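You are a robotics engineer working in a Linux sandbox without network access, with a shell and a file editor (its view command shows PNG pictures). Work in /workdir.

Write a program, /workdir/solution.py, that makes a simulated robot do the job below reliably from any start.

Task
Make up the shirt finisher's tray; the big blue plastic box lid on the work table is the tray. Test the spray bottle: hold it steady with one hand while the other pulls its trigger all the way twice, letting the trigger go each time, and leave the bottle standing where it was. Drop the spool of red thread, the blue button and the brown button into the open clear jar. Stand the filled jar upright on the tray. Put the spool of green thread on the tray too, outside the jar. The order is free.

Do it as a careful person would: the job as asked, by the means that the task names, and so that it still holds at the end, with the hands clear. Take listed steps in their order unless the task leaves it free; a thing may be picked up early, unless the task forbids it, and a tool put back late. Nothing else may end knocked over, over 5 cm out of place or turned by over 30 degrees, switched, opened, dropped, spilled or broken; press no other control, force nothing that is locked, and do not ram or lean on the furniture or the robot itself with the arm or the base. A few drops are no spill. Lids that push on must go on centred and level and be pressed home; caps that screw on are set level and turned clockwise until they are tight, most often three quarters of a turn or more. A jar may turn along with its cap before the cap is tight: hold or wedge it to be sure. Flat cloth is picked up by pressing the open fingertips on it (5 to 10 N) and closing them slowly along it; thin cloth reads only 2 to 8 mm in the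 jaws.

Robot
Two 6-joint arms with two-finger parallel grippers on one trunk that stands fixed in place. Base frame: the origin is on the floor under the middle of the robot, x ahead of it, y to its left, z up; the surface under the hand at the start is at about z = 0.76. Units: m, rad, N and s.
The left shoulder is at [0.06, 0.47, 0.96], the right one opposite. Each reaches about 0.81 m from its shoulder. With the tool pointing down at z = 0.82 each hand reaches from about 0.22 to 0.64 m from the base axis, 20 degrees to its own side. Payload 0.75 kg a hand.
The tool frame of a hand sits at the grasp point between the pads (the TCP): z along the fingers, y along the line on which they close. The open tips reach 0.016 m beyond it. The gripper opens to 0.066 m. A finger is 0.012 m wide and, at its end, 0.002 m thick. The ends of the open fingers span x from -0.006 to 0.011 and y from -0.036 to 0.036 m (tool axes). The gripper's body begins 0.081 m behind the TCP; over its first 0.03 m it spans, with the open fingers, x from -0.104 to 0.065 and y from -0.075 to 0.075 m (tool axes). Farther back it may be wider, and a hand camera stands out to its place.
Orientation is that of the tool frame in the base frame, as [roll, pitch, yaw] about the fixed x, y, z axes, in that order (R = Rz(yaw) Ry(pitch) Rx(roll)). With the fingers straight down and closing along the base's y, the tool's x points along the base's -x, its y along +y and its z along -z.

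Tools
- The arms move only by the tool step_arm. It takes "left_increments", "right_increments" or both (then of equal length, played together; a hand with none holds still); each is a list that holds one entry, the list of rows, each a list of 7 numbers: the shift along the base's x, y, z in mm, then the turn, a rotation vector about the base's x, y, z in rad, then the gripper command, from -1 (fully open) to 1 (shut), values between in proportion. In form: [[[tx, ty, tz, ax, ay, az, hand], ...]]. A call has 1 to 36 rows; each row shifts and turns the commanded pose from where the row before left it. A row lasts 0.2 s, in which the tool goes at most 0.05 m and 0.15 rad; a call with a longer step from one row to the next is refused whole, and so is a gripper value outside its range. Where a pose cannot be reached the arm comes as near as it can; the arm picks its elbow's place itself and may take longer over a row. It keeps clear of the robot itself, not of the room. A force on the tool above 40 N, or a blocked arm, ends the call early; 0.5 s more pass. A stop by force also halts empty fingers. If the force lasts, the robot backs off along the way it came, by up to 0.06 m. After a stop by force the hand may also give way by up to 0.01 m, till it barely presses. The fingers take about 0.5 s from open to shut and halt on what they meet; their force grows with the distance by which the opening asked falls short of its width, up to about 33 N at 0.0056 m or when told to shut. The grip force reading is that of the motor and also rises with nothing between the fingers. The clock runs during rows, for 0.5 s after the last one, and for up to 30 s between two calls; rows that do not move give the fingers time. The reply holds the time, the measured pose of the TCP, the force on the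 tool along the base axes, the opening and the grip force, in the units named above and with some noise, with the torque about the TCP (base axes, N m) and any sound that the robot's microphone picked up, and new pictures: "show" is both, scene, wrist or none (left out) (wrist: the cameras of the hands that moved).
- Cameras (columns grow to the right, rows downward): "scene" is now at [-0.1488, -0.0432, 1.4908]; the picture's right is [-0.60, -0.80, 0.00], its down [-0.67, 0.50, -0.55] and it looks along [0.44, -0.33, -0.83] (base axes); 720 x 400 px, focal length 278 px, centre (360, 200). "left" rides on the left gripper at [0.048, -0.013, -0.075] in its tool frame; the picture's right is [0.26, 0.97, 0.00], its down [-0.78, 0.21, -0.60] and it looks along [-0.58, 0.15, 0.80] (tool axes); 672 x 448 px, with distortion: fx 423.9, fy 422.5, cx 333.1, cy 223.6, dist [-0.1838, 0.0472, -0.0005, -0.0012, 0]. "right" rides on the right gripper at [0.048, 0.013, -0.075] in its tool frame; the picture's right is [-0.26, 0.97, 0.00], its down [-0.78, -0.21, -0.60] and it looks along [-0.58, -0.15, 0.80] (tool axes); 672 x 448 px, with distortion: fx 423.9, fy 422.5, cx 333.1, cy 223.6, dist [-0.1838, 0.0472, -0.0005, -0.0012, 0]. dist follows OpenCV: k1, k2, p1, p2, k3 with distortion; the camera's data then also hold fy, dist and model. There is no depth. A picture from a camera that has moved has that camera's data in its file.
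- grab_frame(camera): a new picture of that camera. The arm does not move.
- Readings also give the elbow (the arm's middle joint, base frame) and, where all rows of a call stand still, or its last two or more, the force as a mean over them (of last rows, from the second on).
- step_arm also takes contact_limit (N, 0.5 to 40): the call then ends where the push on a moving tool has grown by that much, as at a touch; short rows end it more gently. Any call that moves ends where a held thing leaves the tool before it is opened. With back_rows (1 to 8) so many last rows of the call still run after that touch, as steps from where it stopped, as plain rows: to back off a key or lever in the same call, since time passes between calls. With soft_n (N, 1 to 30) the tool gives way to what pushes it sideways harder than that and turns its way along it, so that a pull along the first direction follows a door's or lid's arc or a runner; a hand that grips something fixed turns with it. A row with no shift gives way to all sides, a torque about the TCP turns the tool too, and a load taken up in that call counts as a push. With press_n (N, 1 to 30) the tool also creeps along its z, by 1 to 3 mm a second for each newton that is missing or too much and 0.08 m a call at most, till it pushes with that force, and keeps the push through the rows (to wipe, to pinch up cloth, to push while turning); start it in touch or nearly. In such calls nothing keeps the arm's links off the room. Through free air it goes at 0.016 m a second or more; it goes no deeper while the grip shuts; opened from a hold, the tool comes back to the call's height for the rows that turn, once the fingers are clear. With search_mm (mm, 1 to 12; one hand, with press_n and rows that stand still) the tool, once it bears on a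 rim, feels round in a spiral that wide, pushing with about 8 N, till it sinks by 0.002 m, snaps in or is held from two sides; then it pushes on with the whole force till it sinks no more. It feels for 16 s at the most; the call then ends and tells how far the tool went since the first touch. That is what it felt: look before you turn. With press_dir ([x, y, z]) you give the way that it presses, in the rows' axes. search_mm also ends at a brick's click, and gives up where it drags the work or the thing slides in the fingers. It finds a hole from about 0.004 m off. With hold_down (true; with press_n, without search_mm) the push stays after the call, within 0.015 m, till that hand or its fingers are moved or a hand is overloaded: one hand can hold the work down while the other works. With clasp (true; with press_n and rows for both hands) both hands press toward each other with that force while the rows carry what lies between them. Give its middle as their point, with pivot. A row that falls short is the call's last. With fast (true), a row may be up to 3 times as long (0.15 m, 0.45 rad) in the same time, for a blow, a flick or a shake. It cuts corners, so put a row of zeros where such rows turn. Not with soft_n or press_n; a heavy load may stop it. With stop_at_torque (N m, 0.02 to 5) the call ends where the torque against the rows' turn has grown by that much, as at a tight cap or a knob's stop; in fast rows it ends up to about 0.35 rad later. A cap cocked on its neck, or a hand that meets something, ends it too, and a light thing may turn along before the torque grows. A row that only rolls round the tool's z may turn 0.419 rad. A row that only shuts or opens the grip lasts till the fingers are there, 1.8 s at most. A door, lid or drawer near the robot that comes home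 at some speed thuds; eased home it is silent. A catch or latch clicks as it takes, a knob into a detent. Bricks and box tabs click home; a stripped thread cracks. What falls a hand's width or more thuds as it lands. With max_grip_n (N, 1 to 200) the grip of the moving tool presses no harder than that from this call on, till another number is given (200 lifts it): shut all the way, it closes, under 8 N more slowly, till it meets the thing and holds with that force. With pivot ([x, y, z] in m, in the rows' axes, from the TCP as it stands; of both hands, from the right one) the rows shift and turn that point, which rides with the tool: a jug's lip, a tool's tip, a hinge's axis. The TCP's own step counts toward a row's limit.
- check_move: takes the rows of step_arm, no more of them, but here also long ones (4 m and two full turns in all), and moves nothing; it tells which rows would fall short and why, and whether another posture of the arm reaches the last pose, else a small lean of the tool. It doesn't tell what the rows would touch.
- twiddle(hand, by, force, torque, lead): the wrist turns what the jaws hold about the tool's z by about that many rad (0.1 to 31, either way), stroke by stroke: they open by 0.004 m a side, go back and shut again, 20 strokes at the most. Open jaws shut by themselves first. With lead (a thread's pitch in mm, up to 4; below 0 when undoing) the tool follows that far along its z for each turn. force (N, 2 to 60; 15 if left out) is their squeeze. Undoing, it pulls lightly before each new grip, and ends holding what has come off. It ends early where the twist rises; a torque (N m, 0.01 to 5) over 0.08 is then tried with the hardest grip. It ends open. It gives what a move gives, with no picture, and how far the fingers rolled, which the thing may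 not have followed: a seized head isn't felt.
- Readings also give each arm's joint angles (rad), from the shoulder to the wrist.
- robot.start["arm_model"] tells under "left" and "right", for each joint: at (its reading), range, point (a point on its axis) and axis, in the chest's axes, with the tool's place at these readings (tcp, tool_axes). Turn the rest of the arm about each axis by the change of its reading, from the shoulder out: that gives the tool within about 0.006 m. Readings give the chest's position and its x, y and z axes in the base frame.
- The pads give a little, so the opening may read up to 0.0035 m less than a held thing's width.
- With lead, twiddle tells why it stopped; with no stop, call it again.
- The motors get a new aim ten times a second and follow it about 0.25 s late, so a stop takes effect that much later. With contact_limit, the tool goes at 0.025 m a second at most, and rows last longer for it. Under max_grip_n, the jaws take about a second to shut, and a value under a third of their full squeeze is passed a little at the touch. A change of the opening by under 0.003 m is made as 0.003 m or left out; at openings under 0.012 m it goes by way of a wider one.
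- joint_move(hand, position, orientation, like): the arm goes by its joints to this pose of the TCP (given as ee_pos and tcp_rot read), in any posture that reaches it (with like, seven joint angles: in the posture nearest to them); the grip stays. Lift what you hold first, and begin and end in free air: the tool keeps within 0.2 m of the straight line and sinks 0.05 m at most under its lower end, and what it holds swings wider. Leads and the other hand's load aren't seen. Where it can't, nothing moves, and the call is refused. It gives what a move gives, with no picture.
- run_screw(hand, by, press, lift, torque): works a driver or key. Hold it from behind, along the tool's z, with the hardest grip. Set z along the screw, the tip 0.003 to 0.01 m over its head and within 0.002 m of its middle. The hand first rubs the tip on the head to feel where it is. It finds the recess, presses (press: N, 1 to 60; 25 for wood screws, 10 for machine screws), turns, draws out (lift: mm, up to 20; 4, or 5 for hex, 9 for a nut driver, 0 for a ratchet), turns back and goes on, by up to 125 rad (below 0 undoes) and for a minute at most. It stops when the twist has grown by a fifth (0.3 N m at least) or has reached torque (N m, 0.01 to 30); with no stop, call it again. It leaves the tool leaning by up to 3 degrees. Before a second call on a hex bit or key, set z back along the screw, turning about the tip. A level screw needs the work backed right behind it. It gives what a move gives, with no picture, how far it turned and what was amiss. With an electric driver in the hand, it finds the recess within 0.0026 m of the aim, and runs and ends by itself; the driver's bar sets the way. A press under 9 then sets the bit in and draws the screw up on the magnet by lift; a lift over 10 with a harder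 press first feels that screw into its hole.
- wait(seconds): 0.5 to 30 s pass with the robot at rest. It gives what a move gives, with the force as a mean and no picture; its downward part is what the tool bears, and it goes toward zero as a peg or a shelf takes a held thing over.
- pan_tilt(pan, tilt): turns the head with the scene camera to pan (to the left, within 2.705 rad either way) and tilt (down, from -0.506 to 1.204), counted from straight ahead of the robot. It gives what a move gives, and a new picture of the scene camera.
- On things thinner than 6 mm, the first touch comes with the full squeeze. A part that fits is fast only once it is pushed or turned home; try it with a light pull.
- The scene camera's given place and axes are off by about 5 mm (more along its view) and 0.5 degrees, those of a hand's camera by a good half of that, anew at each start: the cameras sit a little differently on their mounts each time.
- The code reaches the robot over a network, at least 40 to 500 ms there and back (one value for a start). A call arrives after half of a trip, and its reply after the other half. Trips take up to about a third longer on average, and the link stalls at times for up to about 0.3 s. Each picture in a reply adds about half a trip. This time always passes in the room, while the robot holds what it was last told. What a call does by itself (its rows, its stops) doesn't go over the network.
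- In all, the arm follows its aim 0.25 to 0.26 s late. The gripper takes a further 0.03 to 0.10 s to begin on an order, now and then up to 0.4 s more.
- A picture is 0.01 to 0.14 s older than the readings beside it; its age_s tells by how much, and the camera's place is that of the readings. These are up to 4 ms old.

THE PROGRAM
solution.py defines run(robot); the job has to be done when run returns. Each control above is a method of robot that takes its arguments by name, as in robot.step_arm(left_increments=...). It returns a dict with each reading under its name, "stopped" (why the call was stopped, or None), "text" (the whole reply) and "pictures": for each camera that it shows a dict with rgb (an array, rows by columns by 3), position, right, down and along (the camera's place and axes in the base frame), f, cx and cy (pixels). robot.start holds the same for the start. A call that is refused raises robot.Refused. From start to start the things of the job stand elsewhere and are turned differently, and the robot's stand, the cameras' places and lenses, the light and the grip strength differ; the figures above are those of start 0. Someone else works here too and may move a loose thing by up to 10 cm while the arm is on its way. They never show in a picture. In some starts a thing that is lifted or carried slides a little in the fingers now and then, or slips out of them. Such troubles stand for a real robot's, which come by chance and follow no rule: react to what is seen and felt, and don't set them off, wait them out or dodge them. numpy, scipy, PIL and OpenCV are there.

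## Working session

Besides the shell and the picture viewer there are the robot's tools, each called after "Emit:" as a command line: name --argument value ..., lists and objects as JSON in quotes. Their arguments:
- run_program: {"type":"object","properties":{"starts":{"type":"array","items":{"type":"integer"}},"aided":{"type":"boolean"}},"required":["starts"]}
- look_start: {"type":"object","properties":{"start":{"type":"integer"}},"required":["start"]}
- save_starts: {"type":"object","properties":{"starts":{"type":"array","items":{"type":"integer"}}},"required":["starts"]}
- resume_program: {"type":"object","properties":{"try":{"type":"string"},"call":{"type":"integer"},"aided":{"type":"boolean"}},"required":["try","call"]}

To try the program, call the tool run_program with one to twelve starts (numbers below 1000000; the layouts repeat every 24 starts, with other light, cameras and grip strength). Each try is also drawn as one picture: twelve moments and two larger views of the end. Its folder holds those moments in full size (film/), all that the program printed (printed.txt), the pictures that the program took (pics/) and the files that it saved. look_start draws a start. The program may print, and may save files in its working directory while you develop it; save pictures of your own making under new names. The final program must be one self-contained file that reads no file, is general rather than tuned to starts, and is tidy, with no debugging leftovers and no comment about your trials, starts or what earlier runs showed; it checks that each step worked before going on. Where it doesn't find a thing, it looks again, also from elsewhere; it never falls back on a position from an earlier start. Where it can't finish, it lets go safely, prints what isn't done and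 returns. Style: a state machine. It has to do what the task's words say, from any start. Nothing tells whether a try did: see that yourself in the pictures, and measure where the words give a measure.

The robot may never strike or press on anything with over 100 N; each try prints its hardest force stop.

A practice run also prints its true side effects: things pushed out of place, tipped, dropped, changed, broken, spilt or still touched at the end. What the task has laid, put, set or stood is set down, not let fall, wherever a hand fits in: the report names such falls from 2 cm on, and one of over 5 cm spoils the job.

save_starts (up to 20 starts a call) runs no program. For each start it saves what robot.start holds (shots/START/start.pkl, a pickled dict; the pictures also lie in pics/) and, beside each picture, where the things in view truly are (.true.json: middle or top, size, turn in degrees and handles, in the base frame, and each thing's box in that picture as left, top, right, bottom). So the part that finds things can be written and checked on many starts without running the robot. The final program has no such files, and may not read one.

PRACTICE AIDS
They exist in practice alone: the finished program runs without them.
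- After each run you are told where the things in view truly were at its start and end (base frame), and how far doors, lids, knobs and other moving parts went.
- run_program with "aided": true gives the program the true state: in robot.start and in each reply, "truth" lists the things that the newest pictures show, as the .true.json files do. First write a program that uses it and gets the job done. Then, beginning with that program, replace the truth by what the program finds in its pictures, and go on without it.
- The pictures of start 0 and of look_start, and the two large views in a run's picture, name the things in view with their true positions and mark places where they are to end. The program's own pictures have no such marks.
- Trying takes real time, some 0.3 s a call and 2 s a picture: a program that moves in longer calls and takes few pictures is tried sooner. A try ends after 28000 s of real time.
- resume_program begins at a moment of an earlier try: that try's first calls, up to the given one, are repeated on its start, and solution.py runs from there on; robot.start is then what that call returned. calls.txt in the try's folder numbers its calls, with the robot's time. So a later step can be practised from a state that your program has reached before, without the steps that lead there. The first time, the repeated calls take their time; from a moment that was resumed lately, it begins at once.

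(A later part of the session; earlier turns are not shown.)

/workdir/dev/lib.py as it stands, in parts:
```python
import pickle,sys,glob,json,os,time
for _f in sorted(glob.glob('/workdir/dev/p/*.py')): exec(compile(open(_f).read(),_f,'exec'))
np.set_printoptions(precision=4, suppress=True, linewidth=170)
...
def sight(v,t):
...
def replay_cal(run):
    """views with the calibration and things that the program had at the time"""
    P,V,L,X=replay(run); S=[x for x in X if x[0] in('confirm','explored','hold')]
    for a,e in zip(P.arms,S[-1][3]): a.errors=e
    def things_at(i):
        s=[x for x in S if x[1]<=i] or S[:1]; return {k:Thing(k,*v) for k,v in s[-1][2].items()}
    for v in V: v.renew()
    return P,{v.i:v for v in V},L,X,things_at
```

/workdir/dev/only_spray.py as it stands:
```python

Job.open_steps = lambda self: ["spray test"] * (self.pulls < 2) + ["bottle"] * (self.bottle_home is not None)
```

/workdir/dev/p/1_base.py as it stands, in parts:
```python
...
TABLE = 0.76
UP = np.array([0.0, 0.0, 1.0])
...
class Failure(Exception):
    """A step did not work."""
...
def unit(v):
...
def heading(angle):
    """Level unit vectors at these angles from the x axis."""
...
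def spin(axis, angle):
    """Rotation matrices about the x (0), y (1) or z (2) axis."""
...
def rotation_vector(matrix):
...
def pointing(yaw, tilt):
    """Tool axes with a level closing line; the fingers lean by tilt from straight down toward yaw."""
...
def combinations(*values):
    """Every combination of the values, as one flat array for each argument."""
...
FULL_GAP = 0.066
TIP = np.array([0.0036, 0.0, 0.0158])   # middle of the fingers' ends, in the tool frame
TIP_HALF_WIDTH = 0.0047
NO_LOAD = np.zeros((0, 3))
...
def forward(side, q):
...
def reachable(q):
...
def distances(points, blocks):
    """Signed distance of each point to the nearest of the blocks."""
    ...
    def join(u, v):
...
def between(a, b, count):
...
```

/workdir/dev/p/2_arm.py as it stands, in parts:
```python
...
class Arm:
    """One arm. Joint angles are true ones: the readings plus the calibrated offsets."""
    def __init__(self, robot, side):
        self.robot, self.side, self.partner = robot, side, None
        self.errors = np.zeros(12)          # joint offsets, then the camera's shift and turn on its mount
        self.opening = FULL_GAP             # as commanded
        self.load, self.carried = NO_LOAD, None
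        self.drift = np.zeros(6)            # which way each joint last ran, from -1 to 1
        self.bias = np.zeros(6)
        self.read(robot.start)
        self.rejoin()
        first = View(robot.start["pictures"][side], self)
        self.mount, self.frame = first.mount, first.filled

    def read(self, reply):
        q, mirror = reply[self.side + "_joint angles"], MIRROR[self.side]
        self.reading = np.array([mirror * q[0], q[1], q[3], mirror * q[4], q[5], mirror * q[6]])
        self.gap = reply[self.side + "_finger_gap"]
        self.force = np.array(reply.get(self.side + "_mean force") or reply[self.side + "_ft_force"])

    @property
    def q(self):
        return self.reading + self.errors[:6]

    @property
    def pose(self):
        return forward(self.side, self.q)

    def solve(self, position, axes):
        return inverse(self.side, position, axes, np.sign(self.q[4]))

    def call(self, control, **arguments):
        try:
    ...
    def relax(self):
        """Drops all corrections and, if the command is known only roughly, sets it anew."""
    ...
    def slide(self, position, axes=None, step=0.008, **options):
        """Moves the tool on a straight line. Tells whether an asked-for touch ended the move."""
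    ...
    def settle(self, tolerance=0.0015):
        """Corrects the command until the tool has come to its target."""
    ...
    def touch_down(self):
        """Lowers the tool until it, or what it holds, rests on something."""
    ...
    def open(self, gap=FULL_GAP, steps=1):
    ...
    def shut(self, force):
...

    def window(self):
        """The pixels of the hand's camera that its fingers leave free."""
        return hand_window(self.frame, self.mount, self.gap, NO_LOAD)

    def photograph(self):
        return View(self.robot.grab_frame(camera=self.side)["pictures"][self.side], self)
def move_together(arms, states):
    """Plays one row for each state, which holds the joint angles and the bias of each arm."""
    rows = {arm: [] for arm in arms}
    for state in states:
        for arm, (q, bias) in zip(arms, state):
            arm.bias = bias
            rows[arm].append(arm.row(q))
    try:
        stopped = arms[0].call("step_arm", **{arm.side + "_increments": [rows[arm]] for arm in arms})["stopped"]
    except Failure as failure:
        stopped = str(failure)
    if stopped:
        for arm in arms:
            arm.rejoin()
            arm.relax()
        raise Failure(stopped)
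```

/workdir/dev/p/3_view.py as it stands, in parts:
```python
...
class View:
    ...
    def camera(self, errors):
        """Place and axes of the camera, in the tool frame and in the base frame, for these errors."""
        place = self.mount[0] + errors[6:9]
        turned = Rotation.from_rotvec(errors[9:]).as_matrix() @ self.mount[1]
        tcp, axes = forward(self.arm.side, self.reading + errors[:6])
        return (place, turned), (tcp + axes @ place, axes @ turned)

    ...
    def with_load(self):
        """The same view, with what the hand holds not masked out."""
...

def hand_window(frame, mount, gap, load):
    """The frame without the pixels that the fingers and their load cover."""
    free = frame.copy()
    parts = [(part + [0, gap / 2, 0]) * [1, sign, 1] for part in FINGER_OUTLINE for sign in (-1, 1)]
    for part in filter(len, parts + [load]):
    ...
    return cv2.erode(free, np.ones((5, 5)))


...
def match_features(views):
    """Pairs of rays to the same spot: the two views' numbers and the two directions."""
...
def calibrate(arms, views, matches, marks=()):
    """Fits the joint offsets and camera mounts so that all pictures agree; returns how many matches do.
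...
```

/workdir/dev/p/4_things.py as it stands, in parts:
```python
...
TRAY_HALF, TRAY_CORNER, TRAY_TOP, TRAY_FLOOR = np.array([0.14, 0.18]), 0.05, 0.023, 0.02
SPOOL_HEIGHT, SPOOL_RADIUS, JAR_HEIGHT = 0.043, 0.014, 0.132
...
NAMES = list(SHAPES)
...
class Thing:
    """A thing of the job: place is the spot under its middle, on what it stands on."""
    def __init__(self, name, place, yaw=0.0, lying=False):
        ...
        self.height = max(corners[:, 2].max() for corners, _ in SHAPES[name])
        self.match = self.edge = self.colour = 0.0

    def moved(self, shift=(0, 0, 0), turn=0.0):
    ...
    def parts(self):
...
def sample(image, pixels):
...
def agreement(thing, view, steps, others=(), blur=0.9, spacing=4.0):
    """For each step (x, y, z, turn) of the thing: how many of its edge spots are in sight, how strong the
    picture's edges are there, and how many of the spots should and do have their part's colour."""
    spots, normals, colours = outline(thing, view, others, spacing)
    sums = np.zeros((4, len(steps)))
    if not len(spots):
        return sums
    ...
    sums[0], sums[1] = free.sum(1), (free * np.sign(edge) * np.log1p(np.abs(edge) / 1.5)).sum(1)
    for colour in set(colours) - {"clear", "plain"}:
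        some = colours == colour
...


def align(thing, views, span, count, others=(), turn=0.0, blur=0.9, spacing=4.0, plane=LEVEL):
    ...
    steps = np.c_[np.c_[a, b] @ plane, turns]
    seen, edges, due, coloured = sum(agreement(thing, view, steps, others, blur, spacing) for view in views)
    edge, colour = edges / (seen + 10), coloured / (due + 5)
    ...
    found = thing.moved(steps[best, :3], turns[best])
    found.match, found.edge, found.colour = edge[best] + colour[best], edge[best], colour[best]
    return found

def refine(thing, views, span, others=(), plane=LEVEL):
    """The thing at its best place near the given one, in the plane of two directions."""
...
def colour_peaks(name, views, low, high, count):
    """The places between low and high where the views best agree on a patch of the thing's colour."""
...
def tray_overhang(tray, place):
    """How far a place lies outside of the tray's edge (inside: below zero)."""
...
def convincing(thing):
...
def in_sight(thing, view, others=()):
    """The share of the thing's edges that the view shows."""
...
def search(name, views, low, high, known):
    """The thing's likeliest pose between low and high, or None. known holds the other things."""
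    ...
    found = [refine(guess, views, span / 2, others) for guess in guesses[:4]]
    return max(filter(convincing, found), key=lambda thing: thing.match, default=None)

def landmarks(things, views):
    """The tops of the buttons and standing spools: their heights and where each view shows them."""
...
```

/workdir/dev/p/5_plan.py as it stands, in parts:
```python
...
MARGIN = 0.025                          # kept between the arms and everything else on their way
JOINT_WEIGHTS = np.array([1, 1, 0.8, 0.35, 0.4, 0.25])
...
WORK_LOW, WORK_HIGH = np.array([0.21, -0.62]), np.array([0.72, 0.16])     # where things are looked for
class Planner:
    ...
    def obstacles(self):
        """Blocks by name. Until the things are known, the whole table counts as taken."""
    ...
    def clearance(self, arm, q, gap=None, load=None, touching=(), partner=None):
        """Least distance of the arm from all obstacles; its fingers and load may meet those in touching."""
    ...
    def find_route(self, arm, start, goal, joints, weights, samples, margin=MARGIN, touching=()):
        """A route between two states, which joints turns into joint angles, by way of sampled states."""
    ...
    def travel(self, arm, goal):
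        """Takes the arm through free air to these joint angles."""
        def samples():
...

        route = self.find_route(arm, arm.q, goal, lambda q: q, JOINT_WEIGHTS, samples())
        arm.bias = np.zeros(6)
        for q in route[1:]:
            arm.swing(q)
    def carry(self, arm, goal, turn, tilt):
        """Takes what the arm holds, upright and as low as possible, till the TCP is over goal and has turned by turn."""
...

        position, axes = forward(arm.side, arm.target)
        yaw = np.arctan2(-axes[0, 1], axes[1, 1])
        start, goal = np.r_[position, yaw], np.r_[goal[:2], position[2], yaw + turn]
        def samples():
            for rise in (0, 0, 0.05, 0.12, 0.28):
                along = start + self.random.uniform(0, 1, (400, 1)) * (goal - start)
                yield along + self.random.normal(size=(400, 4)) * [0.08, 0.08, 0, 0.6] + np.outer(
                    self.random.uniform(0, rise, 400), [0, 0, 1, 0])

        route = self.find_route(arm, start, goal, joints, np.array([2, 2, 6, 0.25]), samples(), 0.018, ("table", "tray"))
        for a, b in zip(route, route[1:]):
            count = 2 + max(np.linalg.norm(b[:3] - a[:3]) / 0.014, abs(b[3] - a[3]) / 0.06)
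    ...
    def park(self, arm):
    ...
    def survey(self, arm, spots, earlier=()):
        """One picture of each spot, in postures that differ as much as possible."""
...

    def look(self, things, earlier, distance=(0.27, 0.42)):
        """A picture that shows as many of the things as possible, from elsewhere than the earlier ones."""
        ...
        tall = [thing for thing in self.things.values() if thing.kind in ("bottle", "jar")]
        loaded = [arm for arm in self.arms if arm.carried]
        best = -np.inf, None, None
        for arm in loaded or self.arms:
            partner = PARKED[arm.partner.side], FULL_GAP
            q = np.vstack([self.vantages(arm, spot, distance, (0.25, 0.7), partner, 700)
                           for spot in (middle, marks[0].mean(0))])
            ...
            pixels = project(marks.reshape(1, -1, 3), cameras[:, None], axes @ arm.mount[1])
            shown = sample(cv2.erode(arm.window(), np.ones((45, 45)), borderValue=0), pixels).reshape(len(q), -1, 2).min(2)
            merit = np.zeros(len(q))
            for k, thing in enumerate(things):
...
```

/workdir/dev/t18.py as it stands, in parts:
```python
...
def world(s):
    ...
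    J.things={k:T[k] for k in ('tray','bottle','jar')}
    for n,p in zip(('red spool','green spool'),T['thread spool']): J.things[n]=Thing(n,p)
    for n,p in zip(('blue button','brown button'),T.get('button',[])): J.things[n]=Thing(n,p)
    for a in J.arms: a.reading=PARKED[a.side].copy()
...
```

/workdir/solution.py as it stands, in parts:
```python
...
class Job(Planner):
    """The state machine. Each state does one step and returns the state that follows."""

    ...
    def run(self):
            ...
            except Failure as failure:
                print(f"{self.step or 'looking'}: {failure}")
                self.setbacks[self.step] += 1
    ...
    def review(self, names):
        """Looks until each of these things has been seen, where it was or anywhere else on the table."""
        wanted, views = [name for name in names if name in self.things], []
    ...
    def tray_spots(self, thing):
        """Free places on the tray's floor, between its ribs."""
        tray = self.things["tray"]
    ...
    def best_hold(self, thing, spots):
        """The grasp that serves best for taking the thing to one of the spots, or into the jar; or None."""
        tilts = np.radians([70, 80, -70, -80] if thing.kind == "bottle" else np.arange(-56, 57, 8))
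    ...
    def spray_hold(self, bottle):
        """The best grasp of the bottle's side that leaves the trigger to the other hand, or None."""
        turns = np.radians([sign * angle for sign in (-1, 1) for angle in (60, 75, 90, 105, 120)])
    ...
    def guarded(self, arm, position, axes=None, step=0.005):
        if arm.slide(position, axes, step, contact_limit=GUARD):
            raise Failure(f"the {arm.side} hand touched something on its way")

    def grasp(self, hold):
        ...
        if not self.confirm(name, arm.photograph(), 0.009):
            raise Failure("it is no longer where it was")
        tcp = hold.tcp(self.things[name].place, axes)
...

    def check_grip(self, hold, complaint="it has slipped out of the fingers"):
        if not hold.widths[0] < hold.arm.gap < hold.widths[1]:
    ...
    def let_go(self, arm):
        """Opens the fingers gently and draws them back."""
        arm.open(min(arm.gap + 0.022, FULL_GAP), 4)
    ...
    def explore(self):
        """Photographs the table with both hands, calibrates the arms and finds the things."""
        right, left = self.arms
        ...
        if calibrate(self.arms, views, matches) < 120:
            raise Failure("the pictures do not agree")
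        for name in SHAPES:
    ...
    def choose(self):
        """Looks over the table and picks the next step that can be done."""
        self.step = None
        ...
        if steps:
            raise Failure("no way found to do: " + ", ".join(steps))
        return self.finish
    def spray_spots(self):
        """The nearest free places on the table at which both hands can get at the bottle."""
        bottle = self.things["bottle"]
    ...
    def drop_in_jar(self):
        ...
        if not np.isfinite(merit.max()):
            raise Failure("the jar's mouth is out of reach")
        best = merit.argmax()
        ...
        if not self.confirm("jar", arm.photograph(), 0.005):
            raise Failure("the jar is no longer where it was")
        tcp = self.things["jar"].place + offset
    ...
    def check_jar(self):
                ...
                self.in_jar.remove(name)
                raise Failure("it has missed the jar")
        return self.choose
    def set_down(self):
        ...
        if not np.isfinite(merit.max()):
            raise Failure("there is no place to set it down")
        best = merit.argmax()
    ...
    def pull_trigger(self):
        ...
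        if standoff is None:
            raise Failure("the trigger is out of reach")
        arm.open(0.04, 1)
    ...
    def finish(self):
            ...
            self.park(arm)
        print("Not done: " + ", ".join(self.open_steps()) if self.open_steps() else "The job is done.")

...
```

View /workdir/dev/m.png

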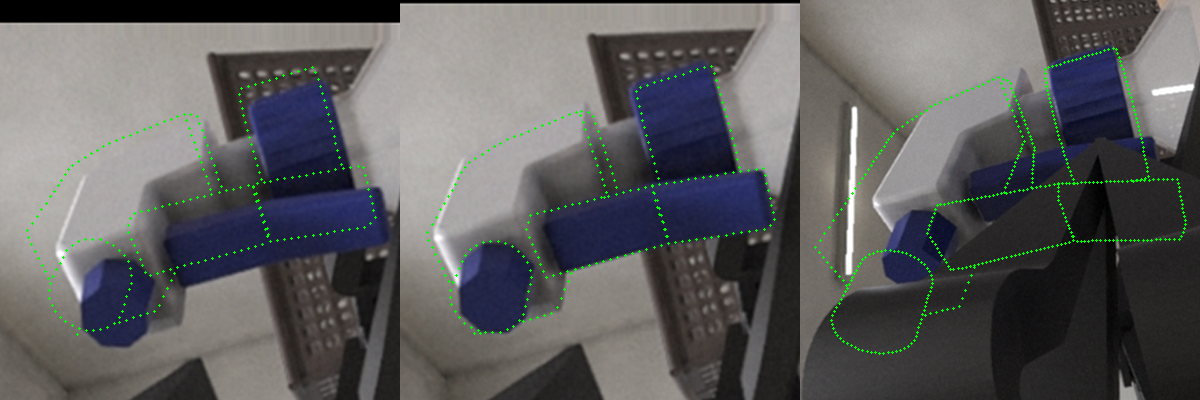

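```bash
cd /workdir/dev && cat > ed.py <<'EOF'
def sub(f,a,b):
    f=f if '/' in f or f.endswith('.py') else '/workdir/dev/p/'+{'1':'1_base','2':'2_arm','3':'3_view','4':'4_things','5':'5_plan','6':'6_job'}[f]+'.py'
    s=open(f).read(); assert s.count(a)==1,(f,s.count(a),a); open(f,'w').write(s.replace(a,b))
EOF
python3 - <<'EOF'
from ed import sub
sub('4','''how many of its edge spots are in sight, how strong the
    picture's edges are there, and how many of the spots should and do have their part's colour."""''','''how many of its edge spots are in sight, how strong the
    picture's edges are there, how many should and do have their part's colour, and which share is in sight."""''')
sub('4','sums = np.zeros((4, len(steps)))','sums = np.zeros((5, len(steps)))')
sub('4','''    for colour in set(colours) - {"clear", "plain"}:''','''    sums[4] = free.mean(1)
    for colour in set(colours) - {"clear", "plain"}:''')
sub('4','seen, edges, due, coloured = sum(','seen, edges, due, coloured, shown = sum(')
sub('4','''    found.match, found.edge, found.colour = edge[best] + colour[best], edge[best], colour[best]
''','''    found.edge, found.colour, found.shown = edge[best], colour[best], shown[best]
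    found.match = (found.edge + found.colour) * min(found.shown, 1.0)
''')
sub('4','self.match = self.edge = self.colour = 0.0','self.match = self.edge = self.colour = self.shown = 0.0')
sub('4','''    return max(filter(convincing, found), key=lambda thing: thing.match, default=None)''',
'''    least_shown = {"jar": 1.3, "tray": 0.6}.get(name, 0.9)
    found = [thing for thing in found if convincing(thing) and thing.shown > least_shown]
    return max(found, key=lambda thing: thing.match, default=None)''')
# calibrated mount for planning
sub('3','''        place = self.mount[0] + errors[6:9]
        turned = Rotation.from_rotvec(errors[9:]).as_matrix() @ self.mount[1]
''','''        place, turned = corrected(self.mount, errors)
''')
sub('3','''def hand_window(frame''','''def corrected(mount, errors):
    return mount[0] + errors[6:9], Rotation.from_rotvec(errors[9:]).as_matrix() @ mount[1]


def hand_window(frame''')
sub('2','''        self.mount, self.frame = first.mount, first.filled
''','''        self.stated_mount, self.frame = first.mount, first.filled
''')
sub('2','''    def solve(self''','''    @property
    def mount(self):
        return corrected(self.stated_mount, self.errors)

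    def solve(self''')
sub('2','''    def window(self):
        """The pixels of the hand's camera that its fingers leave free."""
        return hand_window(self.frame, self.mount, self.gap, NO_LOAD)

''','')
f='5'
sub(f,'''        route = self.find_route(arm, arm.q, goal, lambda q: q, JOINT_WEIGHTS, samples())
        arm.bias = np.zeros(6)
''','''        arm.relax()
        route = self.find_route(arm, arm.q, goal, lambda q: q, JOINT_WEIGHTS, samples())
''')
sub(f,'''        position, axes = forward(arm.side, arm.target)
        yaw = np.arctan2(-axes[0, 1], axes[1, 1])''','''        arm.relax()
        position, axes = forward(arm.side, arm.target)
        yaw = np.arctan2(-axes[0, 1], axes[1, 1])''')
sub(f,'''            for rise in (0, 0, 0.05, 0.12, 0.28):
                along = start + self.random.uniform(0, 1, (400, 1)) * (goal - start)
                yield along + self.random.normal(size=(400, 4)) * [0.08, 0.08, 0, 0.6] + np.outer(
                    self.random.uniform(0, rise, 400), [0, 0, 1, 0])

        route = self.find_route(arm, start, goal, joints, np.array([2, 2, 6, 0.25]), samples(), 0.018, ("table", "tray"))
''','''            for rise in (0, 0, 0.03, 0.06, 0.1, 0.16, 0.24):
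                along = start + self.random.uniform(-0.2, 1.2, (600, 1)).clip(0, 1) * (goal - start)
                scatter = self.random.normal(size=(600, 4)) * self.random.uniform(0, 1, (600, 1)) * [0.12, 0.12, 0, 0.9]
                yield np.vstack([start, goal, along + scatter]) + [0, 0, rise, 0]

        route = self.find_route(arm, start, goal, joints, np.array([2, 2, 6, 0.25]), samples(), 0.02, ("table", "tray"))
''')
sub(f,'''    def look(self, things, earlier, distance=(0.27, 0.42)):''','''    def look(self, things, earlier, distance=(0.3, 0.45), slant=(0.2, 0.7)):''')
sub(f,'''        loaded = [arm for arm in self.arms if arm.carried]
        best = -np.inf, None, None
        for arm in loaded or self.arms:''','''        best = -np.inf, None, None
        for arm in self.arms:''')
sub(f,'distance, (0.25, 0.7), partner, 700)','distance, slant, partner, 700)')
sub(f,'''            shown = sample(cv2.erode(arm.window(), np.ones((45, 45)), borderValue=0), pixels).reshape(len(q), -1, 2).min(2)
''','''            window = cv2.erode(hand_window(arm.frame, arm.mount, arm.gap, NO_LOAD), np.ones((45, 45)), borderValue=0)
            shown = sample(window, pixels).reshape(len(q), -1, 2).min(2)
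''')
EOF
cat > p/6_job.py <<'EOF'

# ---------------------------------------------------------------- the job

FILLING = ("blue button", "brown button", "red spool")
GUARD = 22.0                            # an unexpected touch of this force ends a move near things
RETREAT = 0.07
CARRY_HEIGHT = 0.05
YAWS = np.arange(-12, 12) * np.pi / 12
TRIGGER_SPOT, TRIGGER_STROKE = np.array([0.047, 0.0, 0.192]), 0.015

# How high a thing is gripped, how far the fingertips go past that, the opening on the way in, the force,
# the openings of a good grip, and the distances at which the hand stops to look on its way in.
Grip = collections.namedtuple("Grip", "height depth opening force widths stops")
GRIPS = {"button": Grip(0.0, 0.0, 0.040, 12, (0.016, 0.025), (0.07, 0.028)),
         "spool": Grip(0.030, 0.011, 0.052, 15, (0.019, 0.031), (0.07, 0.028)),
         "jar": Grip(0.119, 0.010, FULL_GAP, 28, (0.039, 0.051), (0.07, 0.028)),
         "bottle": Grip(0.161, 0.014, FULL_GAP, 24, (0.049, 0.063), (0.14, 0.09, 0.04))}


class Hold:
    """A way for an arm to hold a thing, with the fingers leaning by tilt toward yaw. point is the spot
    of the tool that meets the thing's axis, height above its foot."""

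    def __init__(self, thing, arm, tilt):
        self.thing, self.arm, self.tilt, self.grip = thing, arm, tilt, GRIPS[thing.kind]
        self.height, depth = (SPOOL_RADIUS, 0.009) if thing.lying else self.grip[:2]
        self.point = TIP - [0, 0, depth]
        if thing.kind == "button":
            share = 0.6 * np.clip(tilt / 0.5, -1, 1)
            self.point = TIP + [share * TIP_HALF_WIDTH, 0, 0]
            self.height = TIP_HALF_WIDTH * abs(np.sin(tilt)) * (1 - abs(share))
        self.yaw = self.standoff = self.lifted = None

    def tcp(self, foot, axes):
        return foot + self.height * UP - axes @ self.point

    def firm(self):
        return self.grip.widths[0] < self.arm.gap < self.grip.widths[1]

    def in_hand(self):
        """The thing where the hand has it, if that is level."""
        position, axes = self.arm.pose
        turn = rotation_vector(axes @ pointing(self.yaw, self.tilt).T)[2]
        return self.thing.moved(position + axes @ self.point - self.height * UP - self.thing.place, turn)


class Job(Planner):
    """The state machine. Each state does one step and returns the state that follows."""

    def __init__(self, robot):
        super().__init__(robot)
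        self.in_jar, self.set_on_tray, self.pulls = set(), set(), 0
        self.bottle_home = None             # where the bottle belongs, while it stands elsewhere
        self.step, self.hold, self.spots, self.returning = None, None, None, False
        self.setbacks = collections.Counter()

    def run(self):
        state = self.explore
        while state:
            try:
                state = state()
            except Failure as failure:
                print(f"{self.step or 'looking'}: {failure}")
                self.setbacks[self.step] += 1
                state = self.recover if sum(self.setbacks.values()) < 40 else self.give_up

    # ------------------------------------------------------------ knowing where the things are

    def others(self, name):
        carried = [arm.carried for arm in self.arms]
        return [thing for thing in self.things.values() if thing.name not in (name, "tray") and thing not in carried]

    def confirm(self, name, view, span=0.007):
        """Updates a thing's place from a picture. Tells whether it is there; None if the picture leaves that open."""
        thing, others = self.things[name], self.others(name)
        share = in_sight(thing, view, others)
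        if share < 0.3:
            return None
        found = refine(thing, [view], span, others)
        trace("confirm", self, name, view, share, found)
        if convincing(found) or found.edge > 1.15:
            if share > 0.45:
                self.things[name] = found
            return True
        return False if share > 0.45 and found.edge < 0.6 else None

    def watch(self, view, names):
        """Fails if the picture shows that one of these things has left its place."""
        for name in names:
            if self.confirm(name, view, 0.009) is False:
                raise Failure(f"the {name} is no longer where it was")

    def seek(self, name, views, low=WORK_LOW, high=WORK_HIGH):
        found = search(name, views, np.maximum(low, WORK_LOW), np.minimum(high, WORK_HIGH), self.things)
        if found:
            self.things[name] = found
        trace("seek", self, name, found)
        return found is not None

    def review(self, names):
        """Looks until each of these things has been seen, where it was or anywhere else on the table."""
        wanted, views = [name for name in names if name in self.things], []
        while wanted and len(views) < 5:
            views.append(self.look([self.things[name] for name in wanted], views))
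            for name in list(wanted):
                place = self.things[name].place[:2]
                seen = self.confirm(name, views[-1])
                if seen or len(views) > 1 and self.seek(name, views, place - 0.15, place + 0.15):
                    wanted.remove(name)
        wanted += [name for name in names if name not in self.things]
        if wanted:
            views += self.survey(self.arms[0], [(x, y) for x in (0.3, 0.52) for y in (-0.48, -0.25, -0.02)], views)
            for name in wanted:
                if not self.seek(name, views):
                    self.things.pop(name, None)

    def on_tray(self, name):
        return (name in self.set_on_tray and name in self.things and "tray" in self.things
                and tray_overhang(self.things["tray"], self.things[name].place) < -0.015 - self.things[name].reach)

    def open_steps(self):
        steps = [name for name in FILLING if name not in self.in_jar]
        steps += [name for name in ("jar", "green spool") if not self.on_tray(name)]
        return steps + ["spray test"] * (self.pulls < 2) + ["bottle"] * (self.bottle_home is not None)

    # ------------------------------------------------------------ choosing grasps

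    def over_jar(self, hold):
        """Poses that hold a thing in the jar's mouth: joint angles at the hover, TCPs, axes and merits."""
        if hold.thing.kind == "button":
            tilts, height = (-0.6, -0.3, 0, 0.3, 0.6), 0.008
        elif hold.thing.lying:
            tilts, height = [hold.tilt - np.copysign(np.pi / 2, hold.tilt)], 0.015
        else:
            tilts, height = [hold.tilt], hold.height - 0.01
        yaw, tilt, bend = combinations(YAWS, tilts, [1, -1])
        axes = pointing(yaw, tilt)
        tcp = self.things["jar"].place + (JAR_HEIGHT + height) * UP - axes @ hold.point
        q, merit = self.rate(hold.arm, tcp, axes, [0.04 * UP, 0 * UP], bend, hold.grip.opening, ("jar", hold.thing.name))
        return q[0], tcp, axes, merit - 0.3 * np.abs(tilt) - 2 * np.maximum(np.abs(tilt) - 0.9, 0)

    def over_spots(self, hold, bend, spots, yaws=YAWS):
        """Poses that stand a thing on one of the spots: joint angles above it, TCPs, axes and merits."""
        which, yaw = combinations(np.arange(len(spots)), yaws)
        axes = pointing(yaw, hold.tilt)
        tcp = hold.tcp(spots[which], axes)
        offsets = [0.03 * UP, 0 * UP, -0.5 * RETREAT * axes[..., 2], -RETREAT * axes[..., 2]]
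        q, merit = self.rate(hold.arm, tcp, axes, offsets, bend, hold.grip.opening, ("table", "tray", hold.thing.name))
        return q[0], tcp, axes, merit - 2 * np.linalg.norm(spots[which] - hold.thing.place, axis=1)

    def free_spots(self, spots, thing):
        blocks = sum((other.blocks() for other in self.others(thing.name)), [])
        return spots[distances(spots + 0.003 * UP, blocks) > thing.reach + 0.045]

    def tray_spots(self, thing):
        """Free places on the tray's floor, between its ribs."""
        tray = self.things["tray"]
        local = np.column_stack(combinations([-0.055, -0.02, 0.02, 0.055], [-0.087, -0.029, 0.029, 0.087], TRAY_FLOOR))
        return self.free_spots(tray.place + local @ spin(2, tray.yaw).T, thing)

    def spray_spots(self):
        """The nearest free places on the table at which both hands can get at the bottle."""
        bottle = self.things["bottle"]
        shifts = np.column_stack(combinations(np.arange(-0.12, 0.05, 0.04), np.arange(-0.2, 0.21, 0.04), 0.0))
        spots = self.free_spots(bottle.place + shifts[np.argsort(np.linalg.norm(shifts, axis=1))], bottle)
        blocks = self.obstacles()
        spots = spots[(distances(spots + 0.01 * UP, blocks["tray"] + blocks["laundry"]) > 0.046) & (spots[:, 0] > 0.27)]
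        serving = (spot for spot in spots if self.spray_hold(Thing("bottle", spot, bottle.yaw)))
        return np.array(list(itertools.islice(serving, 3)))

    def grasps(self, thing, tilts, yaws):
        """For each arm, bend of its wrist and tilt: a Hold, the bend, and for all yaws the merits and the
        joint angles at the standoff and at the thing."""
        for arm, bend, tilt in itertools.product(self.arms, (1, -1), tilts):
            hold, axes = Hold(thing, arm, tilt), pointing(yaws, tilt)
            offsets = [-share * hold.grip.stops[0] * axes[..., 2] for share in (1, 0.6, 0.3, 0)] + [0.035 * UP]
            q, merit = self.rate(arm, hold.tcp(thing.place, axes), axes, offsets, bend, hold.grip.opening,
                                 ("table", "tray", thing.name) if thing.place[2] > TABLE else ("table", thing.name))
            if np.isfinite(merit).any():
                yield hold, bend, merit - 0.15 * self.effort(arm, q[0]), q[0], q[3]

    def best_hold(self, thing, spots):
        """The grasp that serves best for taking the thing to one of the spots, or into the jar; or None."""
        tilts = np.radians([70, 80, -70, -80] if thing.kind == "bottle" else np.arange(-56, 57, 8))
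        yaws = thing.yaw + np.array([0, np.pi]) if thing.lying else YAWS
        best, best_merit = None, -np.inf
        for hold, bend, merit, standoffs, _ in self.grasps(thing, tilts, yaws):
            merit -= 0.25 * (hold.arm.side == "left") + {"button": 1.3, "bottle": 0.0}.get(thing.kind, 0.7) * abs(hold.tilt)
            if spots is None:
                merit += self.over_jar(hold)[-1].max()
            elif thing.kind == "bottle":
                merit += self.over_spots(hold, bend, spots, yaws)[-1].reshape(len(spots), -1).max(0)
            else:
                merit += self.over_spots(hold, bend, spots)[-1].max()
            k = merit.argmax()
            if merit[k] > best_merit:
                best, best_merit = hold, merit[k]
                hold.yaw, hold.standoff = yaws[k], standoffs[k]
        trace("hold", self, best, best_merit)
        return best

    def trigger_push(self, bottle, arm, partner):
        """The best way for the arm's shut fingertips to push the trigger: its merit and the joint angles at its standoff."""
        swerve, tilt, roll, bend = combinations(np.radians(np.arange(-40, 41, 10)), np.radians([55, 65, 75, 85]),
                                                [-np.pi / 2, np.pi / 2], [1, -1])
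        axes = pointing(bottle.yaw + np.pi + swerve, tilt) @ spin(2, roll)
        ahead = heading(bottle.yaw)
        tcp = bottle.place + spin(2, bottle.yaw) @ TRIGGER_SPOT - axes @ TIP
        offsets = [0.012 * ahead - 0.05 * axes[..., 2], 0.012 * ahead, -(TRIGGER_STROKE + 0.004) * ahead]
        q, merit = self.rate(arm, tcp, axes, offsets, bend, 0.0, ("bottle",), partner)
        merit = merit - 1.5 * np.abs(swerve) - np.abs(tilt - np.pi / 2)
        return merit.max(), q[0, merit.argmax()]

    def spray_hold(self, bottle):
        """The best grasp of the bottle's side that leaves the trigger to the other hand, or None."""
        turns = np.radians([sign * angle for sign in (-1, 1) for angle in (60, 75, 90, 105, 120)])
        tilts = np.radians([65, 75, 85, -65, -75, -85])
        options = []
        standing, self.things["bottle"] = self.things["bottle"], bottle
        for hold, _, merit, standoffs, postures in self.grasps(bottle, tilts, bottle.yaw + turns):
            merit -= 1.5 * np.abs(np.abs(turns) - np.pi / 2) + np.abs(abs(hold.tilt) - np.pi / 2)
            k = merit.argmax()
            hold.yaw, hold.standoff = bottle.yaw + turns[k], standoffs[k]
            options.append((merit[k] + self.trigger_push(bottle, hold.arm.partner, (postures[k], FULL_GAP))[0], hold))
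        self.things["bottle"] = standing
        merit, hold = max(options, key=lambda option: option[0], default=(-np.inf, None))
        trace("hold", self, hold, merit)
        return hold if merit > -np.inf else None

    # ------------------------------------------------------------ handling things

    def guarded(self, arm, position, axes=None):
        if arm.slide(position, axes, 0.005, contact_limit=GUARD):
            raise Failure(f"the {arm.side} hand touched something on its way")

    def grasp(self, hold):
        """Goes to the thing, stopping to look at it on the way, and shuts the fingers on it."""
        arm, name, stops = hold.arm, hold.thing.name, hold.grip.stops
        axes = pointing(hold.yaw, hold.tilt)
        hover = 0.006 * UP * (hold.thing.kind == "button")
        self.park(arm.partner)
        arm.open(hold.grip.opening)
        self.travel(arm, hold.standoff)
        for distance, nearer in zip(stops, stops[1:] + (0.0,)):
            view = arm.photograph()
            seen = self.confirm(name, view, 0.009 if distance == stops[0] else 0.005)
            if seen is False or seen is None and distance == stops[0]:
                raise Failure("it is no longer where it was")
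            self.watch(view, {"jar", "bottle"} - {name})
            hold.thing = self.things[name]
            tcp = hold.tcp(hold.thing.place, axes) + hover
            if np.linalg.norm(np.cross(tcp - arm.pose[0], axes[:, 2])) > 0.005:
                arm.slide(tcp - distance * axes[:, 2], axes)
            self.guarded(arm, tcp - nearer * axes[:, 2], axes)
            arm.settle(0.002)
        if hover.any():
            arm.touch_down()
        trace("at", self, arm, tcp - hover)
        arm.shut(hold.grip.force)
        trace("shut", self, arm, tcp - hover)
        if not hold.firm():
            raise Failure(f"the fingers did not get hold of it (opening {arm.gap:.3f} m)")

    def check_hold(self, hold, view=None):
        """Makes sure by feel, and by a picture if one is given, that the thing still sits in the fingers as it should."""
        if not hold.firm():
            raise Failure("it has slipped out of the fingers")
        _, axes = hold.arm.pose
        if view and hold.thing.kind != "button" and abs(axes[2, 2] + np.cos(hold.tilt)) < 0.05:
            due = hold.in_hand()
            found = refine(due, [view.with_load()], 0.026, plane=np.array([UP, unit(np.cross(UP, axes[:, 1]))]))
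            trace("in hand", self, due, found)
            if found.edge > 0.7 and np.linalg.norm(found.place - due.place) > 0.008:
                raise Failure("it has slid in the fingers")

    def let_go(self, arm):
        """Opens the fingers gently and draws them back."""
        arm.open(min(arm.gap + 0.022, FULL_GAP), 3)
        position, axes = forward(arm.side, arm.target)
        for length in (RETREAT, 0.6 * RETREAT, 0.3 * RETREAT):
            goal = position - length * axes[:, 2] + 0.004 * UP
            if reachable(arm.solve(between(position, goal, 8), axes)).all():
                arm.slide(goal)
                break

    def squeeze(self, holder, arm, tcp, axes, ahead):
        """Pushes the trigger to its stop while the holder pushes back, then lets it go. Returns how deep it went."""
        home, resting = holder.q, holder.pose[0]
        states, depths = [[(arm.target, arm.bias), (holder.target, holder.bias)]], [(tcp - arm.pose[0]) @ ahead]
        while len(states) < 30 and depths[-1] < TRIGGER_STROKE + 0.012:
            if depths[-1] > 0.6 * TRIGGER_STROKE and len(depths) > 4 and depths[-1] - depths[-5] < 0.0015:
                break
            q = arm.solve(tcp - (max(depths) + 0.005) * ahead, axes)
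            if not reachable(q):
                break
            states.append([(q, arm.bias + 0.5 * (arm.target - arm.q)), (holder.target, holder.bias + 0.8 * (home - holder.q))])
            move_together([arm, holder], states[-1:] * 2)
            depths.append((tcp - arm.pose[0] + holder.pose[0] - resting) @ ahead)
            trace("push", self, arm, tcp, ahead, depths[-1], resting)
            if arm.force @ ahead > 33:
                break
        holder.photograph()
        move_together([arm, holder], states[::-1])
        trace("push", self, arm, tcp, ahead, 0, resting)
        return depths[-1]

    # ------------------------------------------------------------ the states

    def explore(self):
        """Photographs the table with both hands, calibrates the arms and finds the things."""
        right, left = self.arms
        self.things = {}
        views = self.survey(right, [(0.55, -0.35), (0.55, -0.08), (0.4, -0.2)])
        x, y = next(iter(colour_peaks("tray", views, WORK_LOW, WORK_HIGH, 1)), (0.6, -0.2, 0))[:2]
        views += self.survey(right, [(x, y)] + [(0.33, y + side) for side in (-0.17, -0.1, -0.04, 0.02, 0.08, 0.14)], views)
        views += self.survey(left, [(0.5, y + 0.1)] + [(0.35, y + side) for side in (-0.03, 0.03, 0.08, 0.12, 0.16, 0.2)])
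        matches = match_features(views)
        if calibrate(self.arms, views, matches) < 120:
            raise Failure("the pictures do not agree")
        for name in NAMES:
            self.seek(name, views)
        calibrate(self.arms, views, matches, landmarks(list(self.things.values()), views))
        self.things = {name: refine(thing, views, 0.008, self.others(name)) for name, thing in self.things.items()}
        trace("explored", self)
        return self.choose

    def choose(self):
        """Looks over the table and picks the next step that can be done."""
        self.step = self.hold = None
        self.review([name for name in NAMES if name not in self.in_jar])
        if "unknown" in self.obstacles():
            raise Failure("not found: " + ", ".join(name for name in NAMES if name not in {*self.things, *self.in_jar}))
        steps = [step for step in self.open_steps() if self.setbacks[step] < 7]
        for self.step in steps:
            thing, self.spots = self.things.get(self.step, self.things["bottle"]), None
            if self.step == "spray test":
                self.hold = self.spray_hold(thing)
                if self.hold:
                    return self.steady_bottle
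                self.spots = self.spray_spots()
            elif self.step not in self.things:
                continue
            elif self.step not in FILLING:
                self.spots = self.bottle_home[None] if self.step == "bottle" else self.tray_spots(thing)
            if self.spots is None or len(self.spots):
                self.hold = self.best_hold(thing, self.spots)
            if self.hold:
                return self.pick_up
        self.step = None
        if steps:
            raise Failure("no way found to do: " + ", ".join(steps))
        return self.finish

    def pick_up(self):
        hold, arm = self.hold, self.hold.arm
        self.grasp(hold)
        position, axes = arm.pose
        arm.carried, self.returning = hold.thing, False
        arm.load = (np.vstack([corners[::4] for corners, _ in hold.thing.parts()]) - position) @ axes
        self.set_on_tray.discard(hold.thing.name)
        if hold.thing.kind == "bottle" and self.bottle_home is None:
            self.bottle_home = hold.thing.place
        lifted = position + (0.015 if hold.thing.kind == "bottle" else CARRY_HEIGHT) * UP
        hold.lifted = arm.solve(lifted, axes)
        arm.slide(lifted, step=0.006)
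        self.check_hold(hold, None if hold.thing.kind == "button" else arm.photograph())
        return self.drop_in_jar if self.spots is None else self.set_down

    def drop_in_jar(self):
        hold, arm, name = self.hold, self.hold.arm, self.hold.thing.name
        q, tcp, axes, merit = self.over_jar(hold)
        best = (merit - 0.3 * self.effort(arm, q)).argmax()
        if not np.isfinite(merit[best]):
            raise Failure("the jar's mouth is out of reach")
        offset = tcp[best] - self.things["jar"].place
        self.travel(arm, q[best])
        view = arm.photograph()
        self.check_hold(hold, view)
        if not self.confirm("jar", view, 0.005):
            raise Failure("the jar is no longer where it was")
        tcp = self.things["jar"].place + offset
        arm.slide(tcp + 0.02 * UP, axes[best], 0.005)
        arm.settle()
        self.guarded(arm, tcp, axes[best])
        arm.settle(0.002)
        self.check_hold(hold)
        trace("at", self, arm, tcp)
        del self.things[name]
        arm.open(arm.gap + 0.014, 3)
        arm.slide(tcp + 0.04 * UP)
        arm.open()
        return self.check_jar

    def check_jar(self):
        """Looks into the jar for what was dropped and, failing that, makes sure that it has not ended beside it."""
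        name, jar = self.hold.thing.name, self.things["jar"]
        self.in_jar.add(name)
        views = [self.look([jar], [], (0.21, 0.25), (0.0, 0.03))]
        found = search(name, views, jar.place[:2] - 0.03, jar.place[:2] + 0.03, {})
        trace("seek", self, name, found)
        if found and np.linalg.norm((found.place - jar.place)[:2]) < jar.reach:
            return self.choose
        for _ in range(3):
            views.append(self.look([jar], views))
        found = search(name, views, jar.place[:2] - 0.18, jar.place[:2] + 0.18, self.things)
        trace("seek", self, name, found)
        if found and np.linalg.norm((found.place - jar.place)[:2]) > jar.reach + 0.008:
            self.things[name] = found
            self.in_jar.remove(name)
            raise Failure("it has missed the jar")
        return self.choose

    def set_down(self):
        hold, arm, name = self.hold, self.hold.arm, self.hold.thing.name
        yaws = np.array([hold.yaw]) if name == "bottle" or self.returning else YAWS
        q, tcp, axes, merit = self.over_spots(hold, np.sign(arm.q[4]), self.spots, yaws)
        best = (merit - 0.5 * self.effort(arm, q)).argmax()
        if not np.isfinite(merit[best]) and not self.returning:
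            raise Failure("there is no place to set it down")
        self.carry(arm, tcp[best], rotation_vector(axes[best] @ forward(arm.side, arm.target)[1].T)[2], hold.tilt)
        self.check_hold(hold)
        if not self.returning and name != "bottle":
            self.watch(arm.photograph(), ["tray"])
        arm.touch_down()
        trace("at", self, arm, tcp[best])
        self.check_hold(hold)
        self.things[name] = hold.in_hand()
        self.things[name].place[2] = self.spots[0, 2]
        self.let_go(arm)
        if not self.returning:
            self.set_on_tray.add(name)
            if self.step == "bottle":
                self.bottle_home = None
        return self.choose

    def put_back(self):
        """Takes a thing back to where it was picked up."""
        self.returning = True
        if self.spots is None:
            self.travel(self.hold.arm, self.hold.lifted)
        self.spots = self.hold.thing.place[None]
        return self.set_down

    def steady_bottle(self):
        """One hand takes hold of the bottle and the other comes up to the trigger."""
        holder, arm = self.hold.arm, self.hold.arm.partner
        self.grasp(self.hold)
        merit, standoff = self.trigger_push(self.things["bottle"], arm, (holder.q, holder.gap))
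        if not np.isfinite(merit):
            raise Failure("the trigger is out of reach")
        arm.open(0.0)
        self.travel(arm, standoff)
        return self.pull_trigger

    def pull_trigger(self):
        holder, arm, bottle = self.hold.arm, self.hold.arm.partner, self.things["bottle"]
        standoff, axes = forward(arm.side, arm.target)
        ahead = heading(bottle.yaw)
        sprayer = refine(Thing("sprayer", bottle.place, bottle.yaw), [arm.photograph()], 0.012,
                         plane=np.array([UP, np.cross(UP, ahead)]))
        trace("in hand", self, bottle, sprayer)
        if not convincing(sprayer):
            raise Failure("the trigger is not where it should be")
        if self.pulls == 2:
            return self.leave_bottle
        tcp = sprayer.place + spin(2, bottle.yaw) @ TRIGGER_SPOT - axes @ TIP
        self.guarded(arm, tcp + 0.01 * ahead, axes)
        arm.settle()
        depth = self.squeeze(holder, arm, tcp, axes, ahead)
        arm.slide(standoff, axes)
        self.check_hold(self.hold)
        if not 0.6 * TRIGGER_STROKE < depth < TRIGGER_STROKE + 0.012:
            raise Failure("the trigger did not go to its stop")
        self.pulls += 1
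        return self.pull_trigger

    def leave_bottle(self):
        holder, arm = self.hold.arm, self.hold.arm.partner
        self.park(arm)
        arm.open()
        self.let_go(holder)
        return self.choose

    def recover(self):
        """Puts back what a hand still holds, and draws the hands back from what they are near."""
        hold = self.hold
        if hold and hold.arm.carried:
            if hold.firm() and not self.returning:
                return self.put_back
            if hold.firm():
                hold.arm.touch_down()
            self.things[hold.thing.name] = hold.in_hand()
            self.things[hold.thing.name].place[2] = TABLE
            self.let_go(hold.arm)
        for arm in (hold.arm.partner, hold.arm) if hold else self.arms:
            if self.clearance(arm, arm.q) < 0.5 * MARGIN:
                self.let_go(arm)
            arm.open()
        if self.setbacks[None] > 3:
            return self.finish
        return self.choose if self.things else self.explore

    def finish(self):
        for arm in sorted(self.arms, key=lambda arm: arm.pose[0][2], reverse=True):
            self.park(arm)
        return self.report

    def give_up(self):
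        for arm in self.arms:
            with contextlib.suppress(Failure):
                if arm.carried:
                    arm.touch_down()
                self.let_go(arm)
        return self.report

    def report(self):
        print("Not done: " + ", ".join(self.open_steps()) if self.open_steps() else "The job is done.")


def run(robot):
    Job(robot).run()
EOF
python3 - <<'EOF'
from ed import sub
sub('1','import copy\n','import contextlib\nimport copy\n')
sub('5','''    def rate(self, arm''','''    @staticmethod
    def effort(arm, q):
        """How far the arm is from these postures."""
        return np.linalg.norm(np.nan_to_num(q - arm.q) * JOINT_WEIGHTS, axis=-1)

    def rate(self, arm''')
sub('5','nearest = np.linalg.norm((np.array(chosen) - arm.q) * JOINT_WEIGHTS, axis=1).argmin()\n            self.travel(arm, chosen.pop(nearest))','self.travel(arm, chosen.pop(self.effort(arm, np.array(chosen)).argmin()))')
sub('5','''            merit -= 0.35 * np.linalg.norm((q - arm.q) * JOINT_WEIGHTS, axis=1)
            merit -= 0.35 * np.linalg.norm((partner[0] - arm.partner.q) * JOINT_WEIGHTS)
''','''            merit -= 0.35 * (self.effort(arm, q) + self.effort(arm.partner, partner[0]))
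''')
EOF
cat > trace.py <<'EOF'
def trace(what, job, *a):
    r = job.arms[0].robot; n = len(getattr(r, 'log', [])) - 1; mm = lambda v: (np.asarray(v) * 1000).round(1)
    out = None
    if what == "confirm":
        name, view, share, f = a; out = 'confirm %s %s sh%.2f e%.2f c%.2f %s' % (name, view.arm.side[0], share, f.edge, f.colour, mm(f.place - job.things[name].place)[:2])
    elif what == 'seek':
        name, f = a; out = 'seek %s ' % name + ('%s %.0f %s e%.2f c%.2f s%.1f' % (mm(f.place), np.degrees(f.yaw), 'lying' * f.lying, f.edge, f.colour, f.shown) if f else 'None')
    elif what == 'hold':
        h, m = a; out = 'hold %s %.2f' % (h and '%s %s %.0f %.0f %s' % (h.thing.name, h.arm.side, np.degrees(h.yaw), np.degrees(h.tilt), h.standoff.round(2)), m)
    elif what in ('at', 'shut'):
        arm, tcp = a; out = '%s err %s F %s gap %s' % (what, mm(arm.pose[0] - tcp), arm.force, arm.gap)
    elif what == 'in hand':
        d, f = a; out = 'inhand %s %s e%.2f c%.2f s%.2f' % (f.name, mm(f.place - d.place), f.edge, f.colour, f.shown)
    elif what == 'push':
        arm, tcp, ahead, d, rest = a; h = arm.partner
        ang = [t.get('now') for t in r.log[-1][2].get('truth', []) if t['name'] == 'spray trigger'] if hasattr(r, 'log') else ''
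        out = 'push %s side %s dz %s holder %s F %.1f %.1f |%.0f| gap %s lead %s %s' % (mm(d), mm((arm.pose[0] - tcp) @ np.cross(UP, ahead)), mm((arm.pose[0] - tcp)[2]), mm((rest - h.pose[0]) @ ahead), arm.force @ ahead, h.force @ ahead, np.linalg.norm(h.force), h.gap, mm((h.sent[0] - forward(h.side, h.reading)[0]) @ ahead), ang)
    elif what == 'explored':
        out = 'explored ' + ' | '.join('%s %s' % (np.degrees(arm.errors[:6]).round(1), mm(arm.errors[6:9])) for arm in job.arms)
    note(n, out)
    if hasattr(r, 'extra') and what in ('confirm', 'explored', 'hold', 'seek'): r.extra.append((what, n, {k: (t.place, t.yaw, t.lying) for k, t in job.things.items()}, [arm.errors for arm in job.arms]))
def note(n, out):
    print(n, out)
EOF
cat > harness.py <<'EOF'

# ---- development harness
import builtins, pickle, time, traceback
np.set_printoptions(precision=4, suppress=True, linewidth=170)
NOTES = []
def note(n, out): NOTES.append(f'{n} {out}')
def print(*a):
    s = ' '.join(map(str, a)); NOTES.append('>> ' + s); builtins.print(s[-600:] if 'Traceback' in s else s[:110])
class Logged:
    def __init__(s, robot):
        s._r = robot; s.start = robot.start; s.Refused = robot.Refused; s.log = [('start', {}, robot.start)]; s.extra = []
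    def __getattr__(s, name):
        f = getattr(s._r, name)
        def g(**kw):
            r = f(**kw); s.log.append((name, kw, r))
            if r.get('stopped'): note(len(s.log) - 1, 'STOPPED ' + r['stopped'][:170])
            return r
        return g
    def save(s):
        open('notes.txt', 'w').write('\n'.join(NOTES) + '\n')
        for n, k, r in s.log:
            for p in r.get('pictures', {}).values():
                if isinstance(p.get('rgb'), np.ndarray): p['png'] = cv2.imencode('.webp', p['rgb'][..., ::-1], [cv2.IMWRITE_WEBP_QUALITY, 101])[1]; p['rgb'] = None
        pickle.dump((s.log, s.extra), open('log.pkl', 'wb'))
_follow = Arm.follow
def _logged_follow(self, path, **o):
    r = _follow(self, path, **o)
    if len(path) and hasattr(self.robot, 'extra'):
        self.robot.extra.append(('follow', len(self.robot.log) - 1, self.side, self.target.copy(), self.q.copy(), self.drift.copy(), self.bias.copy(), self.sent, self.errors.copy(), o))
    return r
Arm.follow = _logged_follow
_run = run
def run(robot):
    robot = Logged(robot); t = time.process_time()
    try: _run(robot)
    except Exception: print(traceback.format_exc())
    finally:
        print('cpu', round(time.process_time() - t)); robot.save()
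EOF
cat fake.py t18.py
```

```text
# kinematic stand-in for the robot, to catch errors before a run
import pickle,sys,copy,numpy as np,time
exec(open('/workdir/solution.py').read())
class Fake:
    class Refused(Exception): pass
    def __init__(s,n):
        s.start=pickle.load(open(f'/workdir/shots/{n}/start.pkl','rb')); s.r=copy.deepcopy(s.start); s.q={}; s.P={}; s.rows=0
        for side in SHOULDER:
            q=s.r[side+'_joint angles']; m=MIRROR[side]; s.q[side]=np.array([m*q[0],q[1],q[3],m*q[4],q[5],m*q[6]]); s.P[side]=forward(side,s.q[side])
        s.q0=dict(s.q)
    def rep(s):
        for side in SHOULDER:
            q=s.q[side]; m=MIRROR[side]; s.r[side+'_joint angles']=[m*q[0],q[1],0,q[2],m*q[3],q[4],m*q[5]]
        return dict(s.r,stopped=None,pictures={})
    def ik(s,side,b):
        global JOINT_LOW,JOINT_HIGH,STRAIGHT_WRIST
        k=JOINT_LOW,JOINT_HIGH,STRAIGHT_WRIST; JOINT_LOW,JOINT_HIGH,STRAIGHT_WRIST=k[0]-1,k[1]+1,0
        s.q[side]=inverse(side,*s.P[side],b); JOINT_LOW,JOINT_HIGH,STRAIGHT_WRIST=k
    def step_arm(s,**kw):
        for side in SHOULDER:
            for row in kw.get(side+'_increments',[[]])[0]:
                assert np.linalg.norm(row[:3])<50 and np.linalg.norm(row[3:6])<.15,row
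                p,R=s.P[side]; s.P[side]=(p+np.array(row[:3])/1000,Rotation.from_rotvec(row[3:6]).as_matrix()@R); s.rows+=1; s.r[side+'_finger_gap']=.033*(1-row[6])
            s.ik(side,np.sign(s.q[side][4]))
        return s.rep()
    def joint_move(s,hand,position,orientation,like):
        s.P[hand]=(np.array(position),Rotation.from_euler('xyz',orientation).as_matrix()); s.ik(hand,np.sign(like[5])); return s.rep()
    def grab_frame(s,camera):
        p=dict(s.start['pictures'][camera]); t0,R0=forward(camera,s.q0[camera]); t,R=forward(camera,s.q[camera]); D=R@R0.T
        p['position']=t+D@(np.array(p['position'])-t0)
        for k in ('right','down','along'): p[k]=D@np.array(p[k])
        print(camera,s.q[camera].round(2),p['position'].round(2),s.rows)
        return dict(pictures={camera:p},stopped=None)
if __name__=='__main__': _run(Logged(Fake(int(sys.argv[1]))))
from lib import *
import lib
def world(s):
    r=pickle.load(open(f'/workdir/shots/{s}/start.pkl','rb')); J=Job(Stub([(0,0,r)])); T=true_things(s)
    J.things={k:T[k] for k in ('tray','bottle','jar')}
    for n,p in zip(('red spool','green spool'),T['thread spool']): J.things[n]=Thing(n,p)
    for n,p in zip(('blue button','brown button'),T.get('button',[])): J.things[n]=Thing(n,p)
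    for a in J.arms: a.reading=PARKED[a.side].copy()
    return J
if __name__=='__main__':
  lib.trace=lambda *a:None
  for s in range(24):
    J=world(s); t0=time.time(); out=[]
    def show(n,h): out.append(f'{n[:5]}:'+(f'{h.arm.side[0]}{"-" if h.standoff[4]<0 else ""}{round(np.degrees(h.yaw))}/{round(np.degrees(h.tilt))}' if h else 'NONE'))
    for n in FILLING:
        if n in J.things: show(n,J.best_hold(J.things[n],None)); del J.things[n]
    for n in ('green spool','jar'):
        sp=J.tray_spots(J.things[n]); show(n,J.best_hold(J.things[n],sp)); del J.things[n]; J.things[n]=Thing(n,sp[3 if n!='jar' else 0]+([0,0,0] if n=='jar' else 0))
    h=J.spray_hold(J.things['bottle']); show('spray',h)
    if not h:
        sp=J.spray_spots(); print(sp); show('bottle',J.best_hold(J.things['bottle'],sp))
    print(s,' '.join(out),round(time.time()-t0,1))
```

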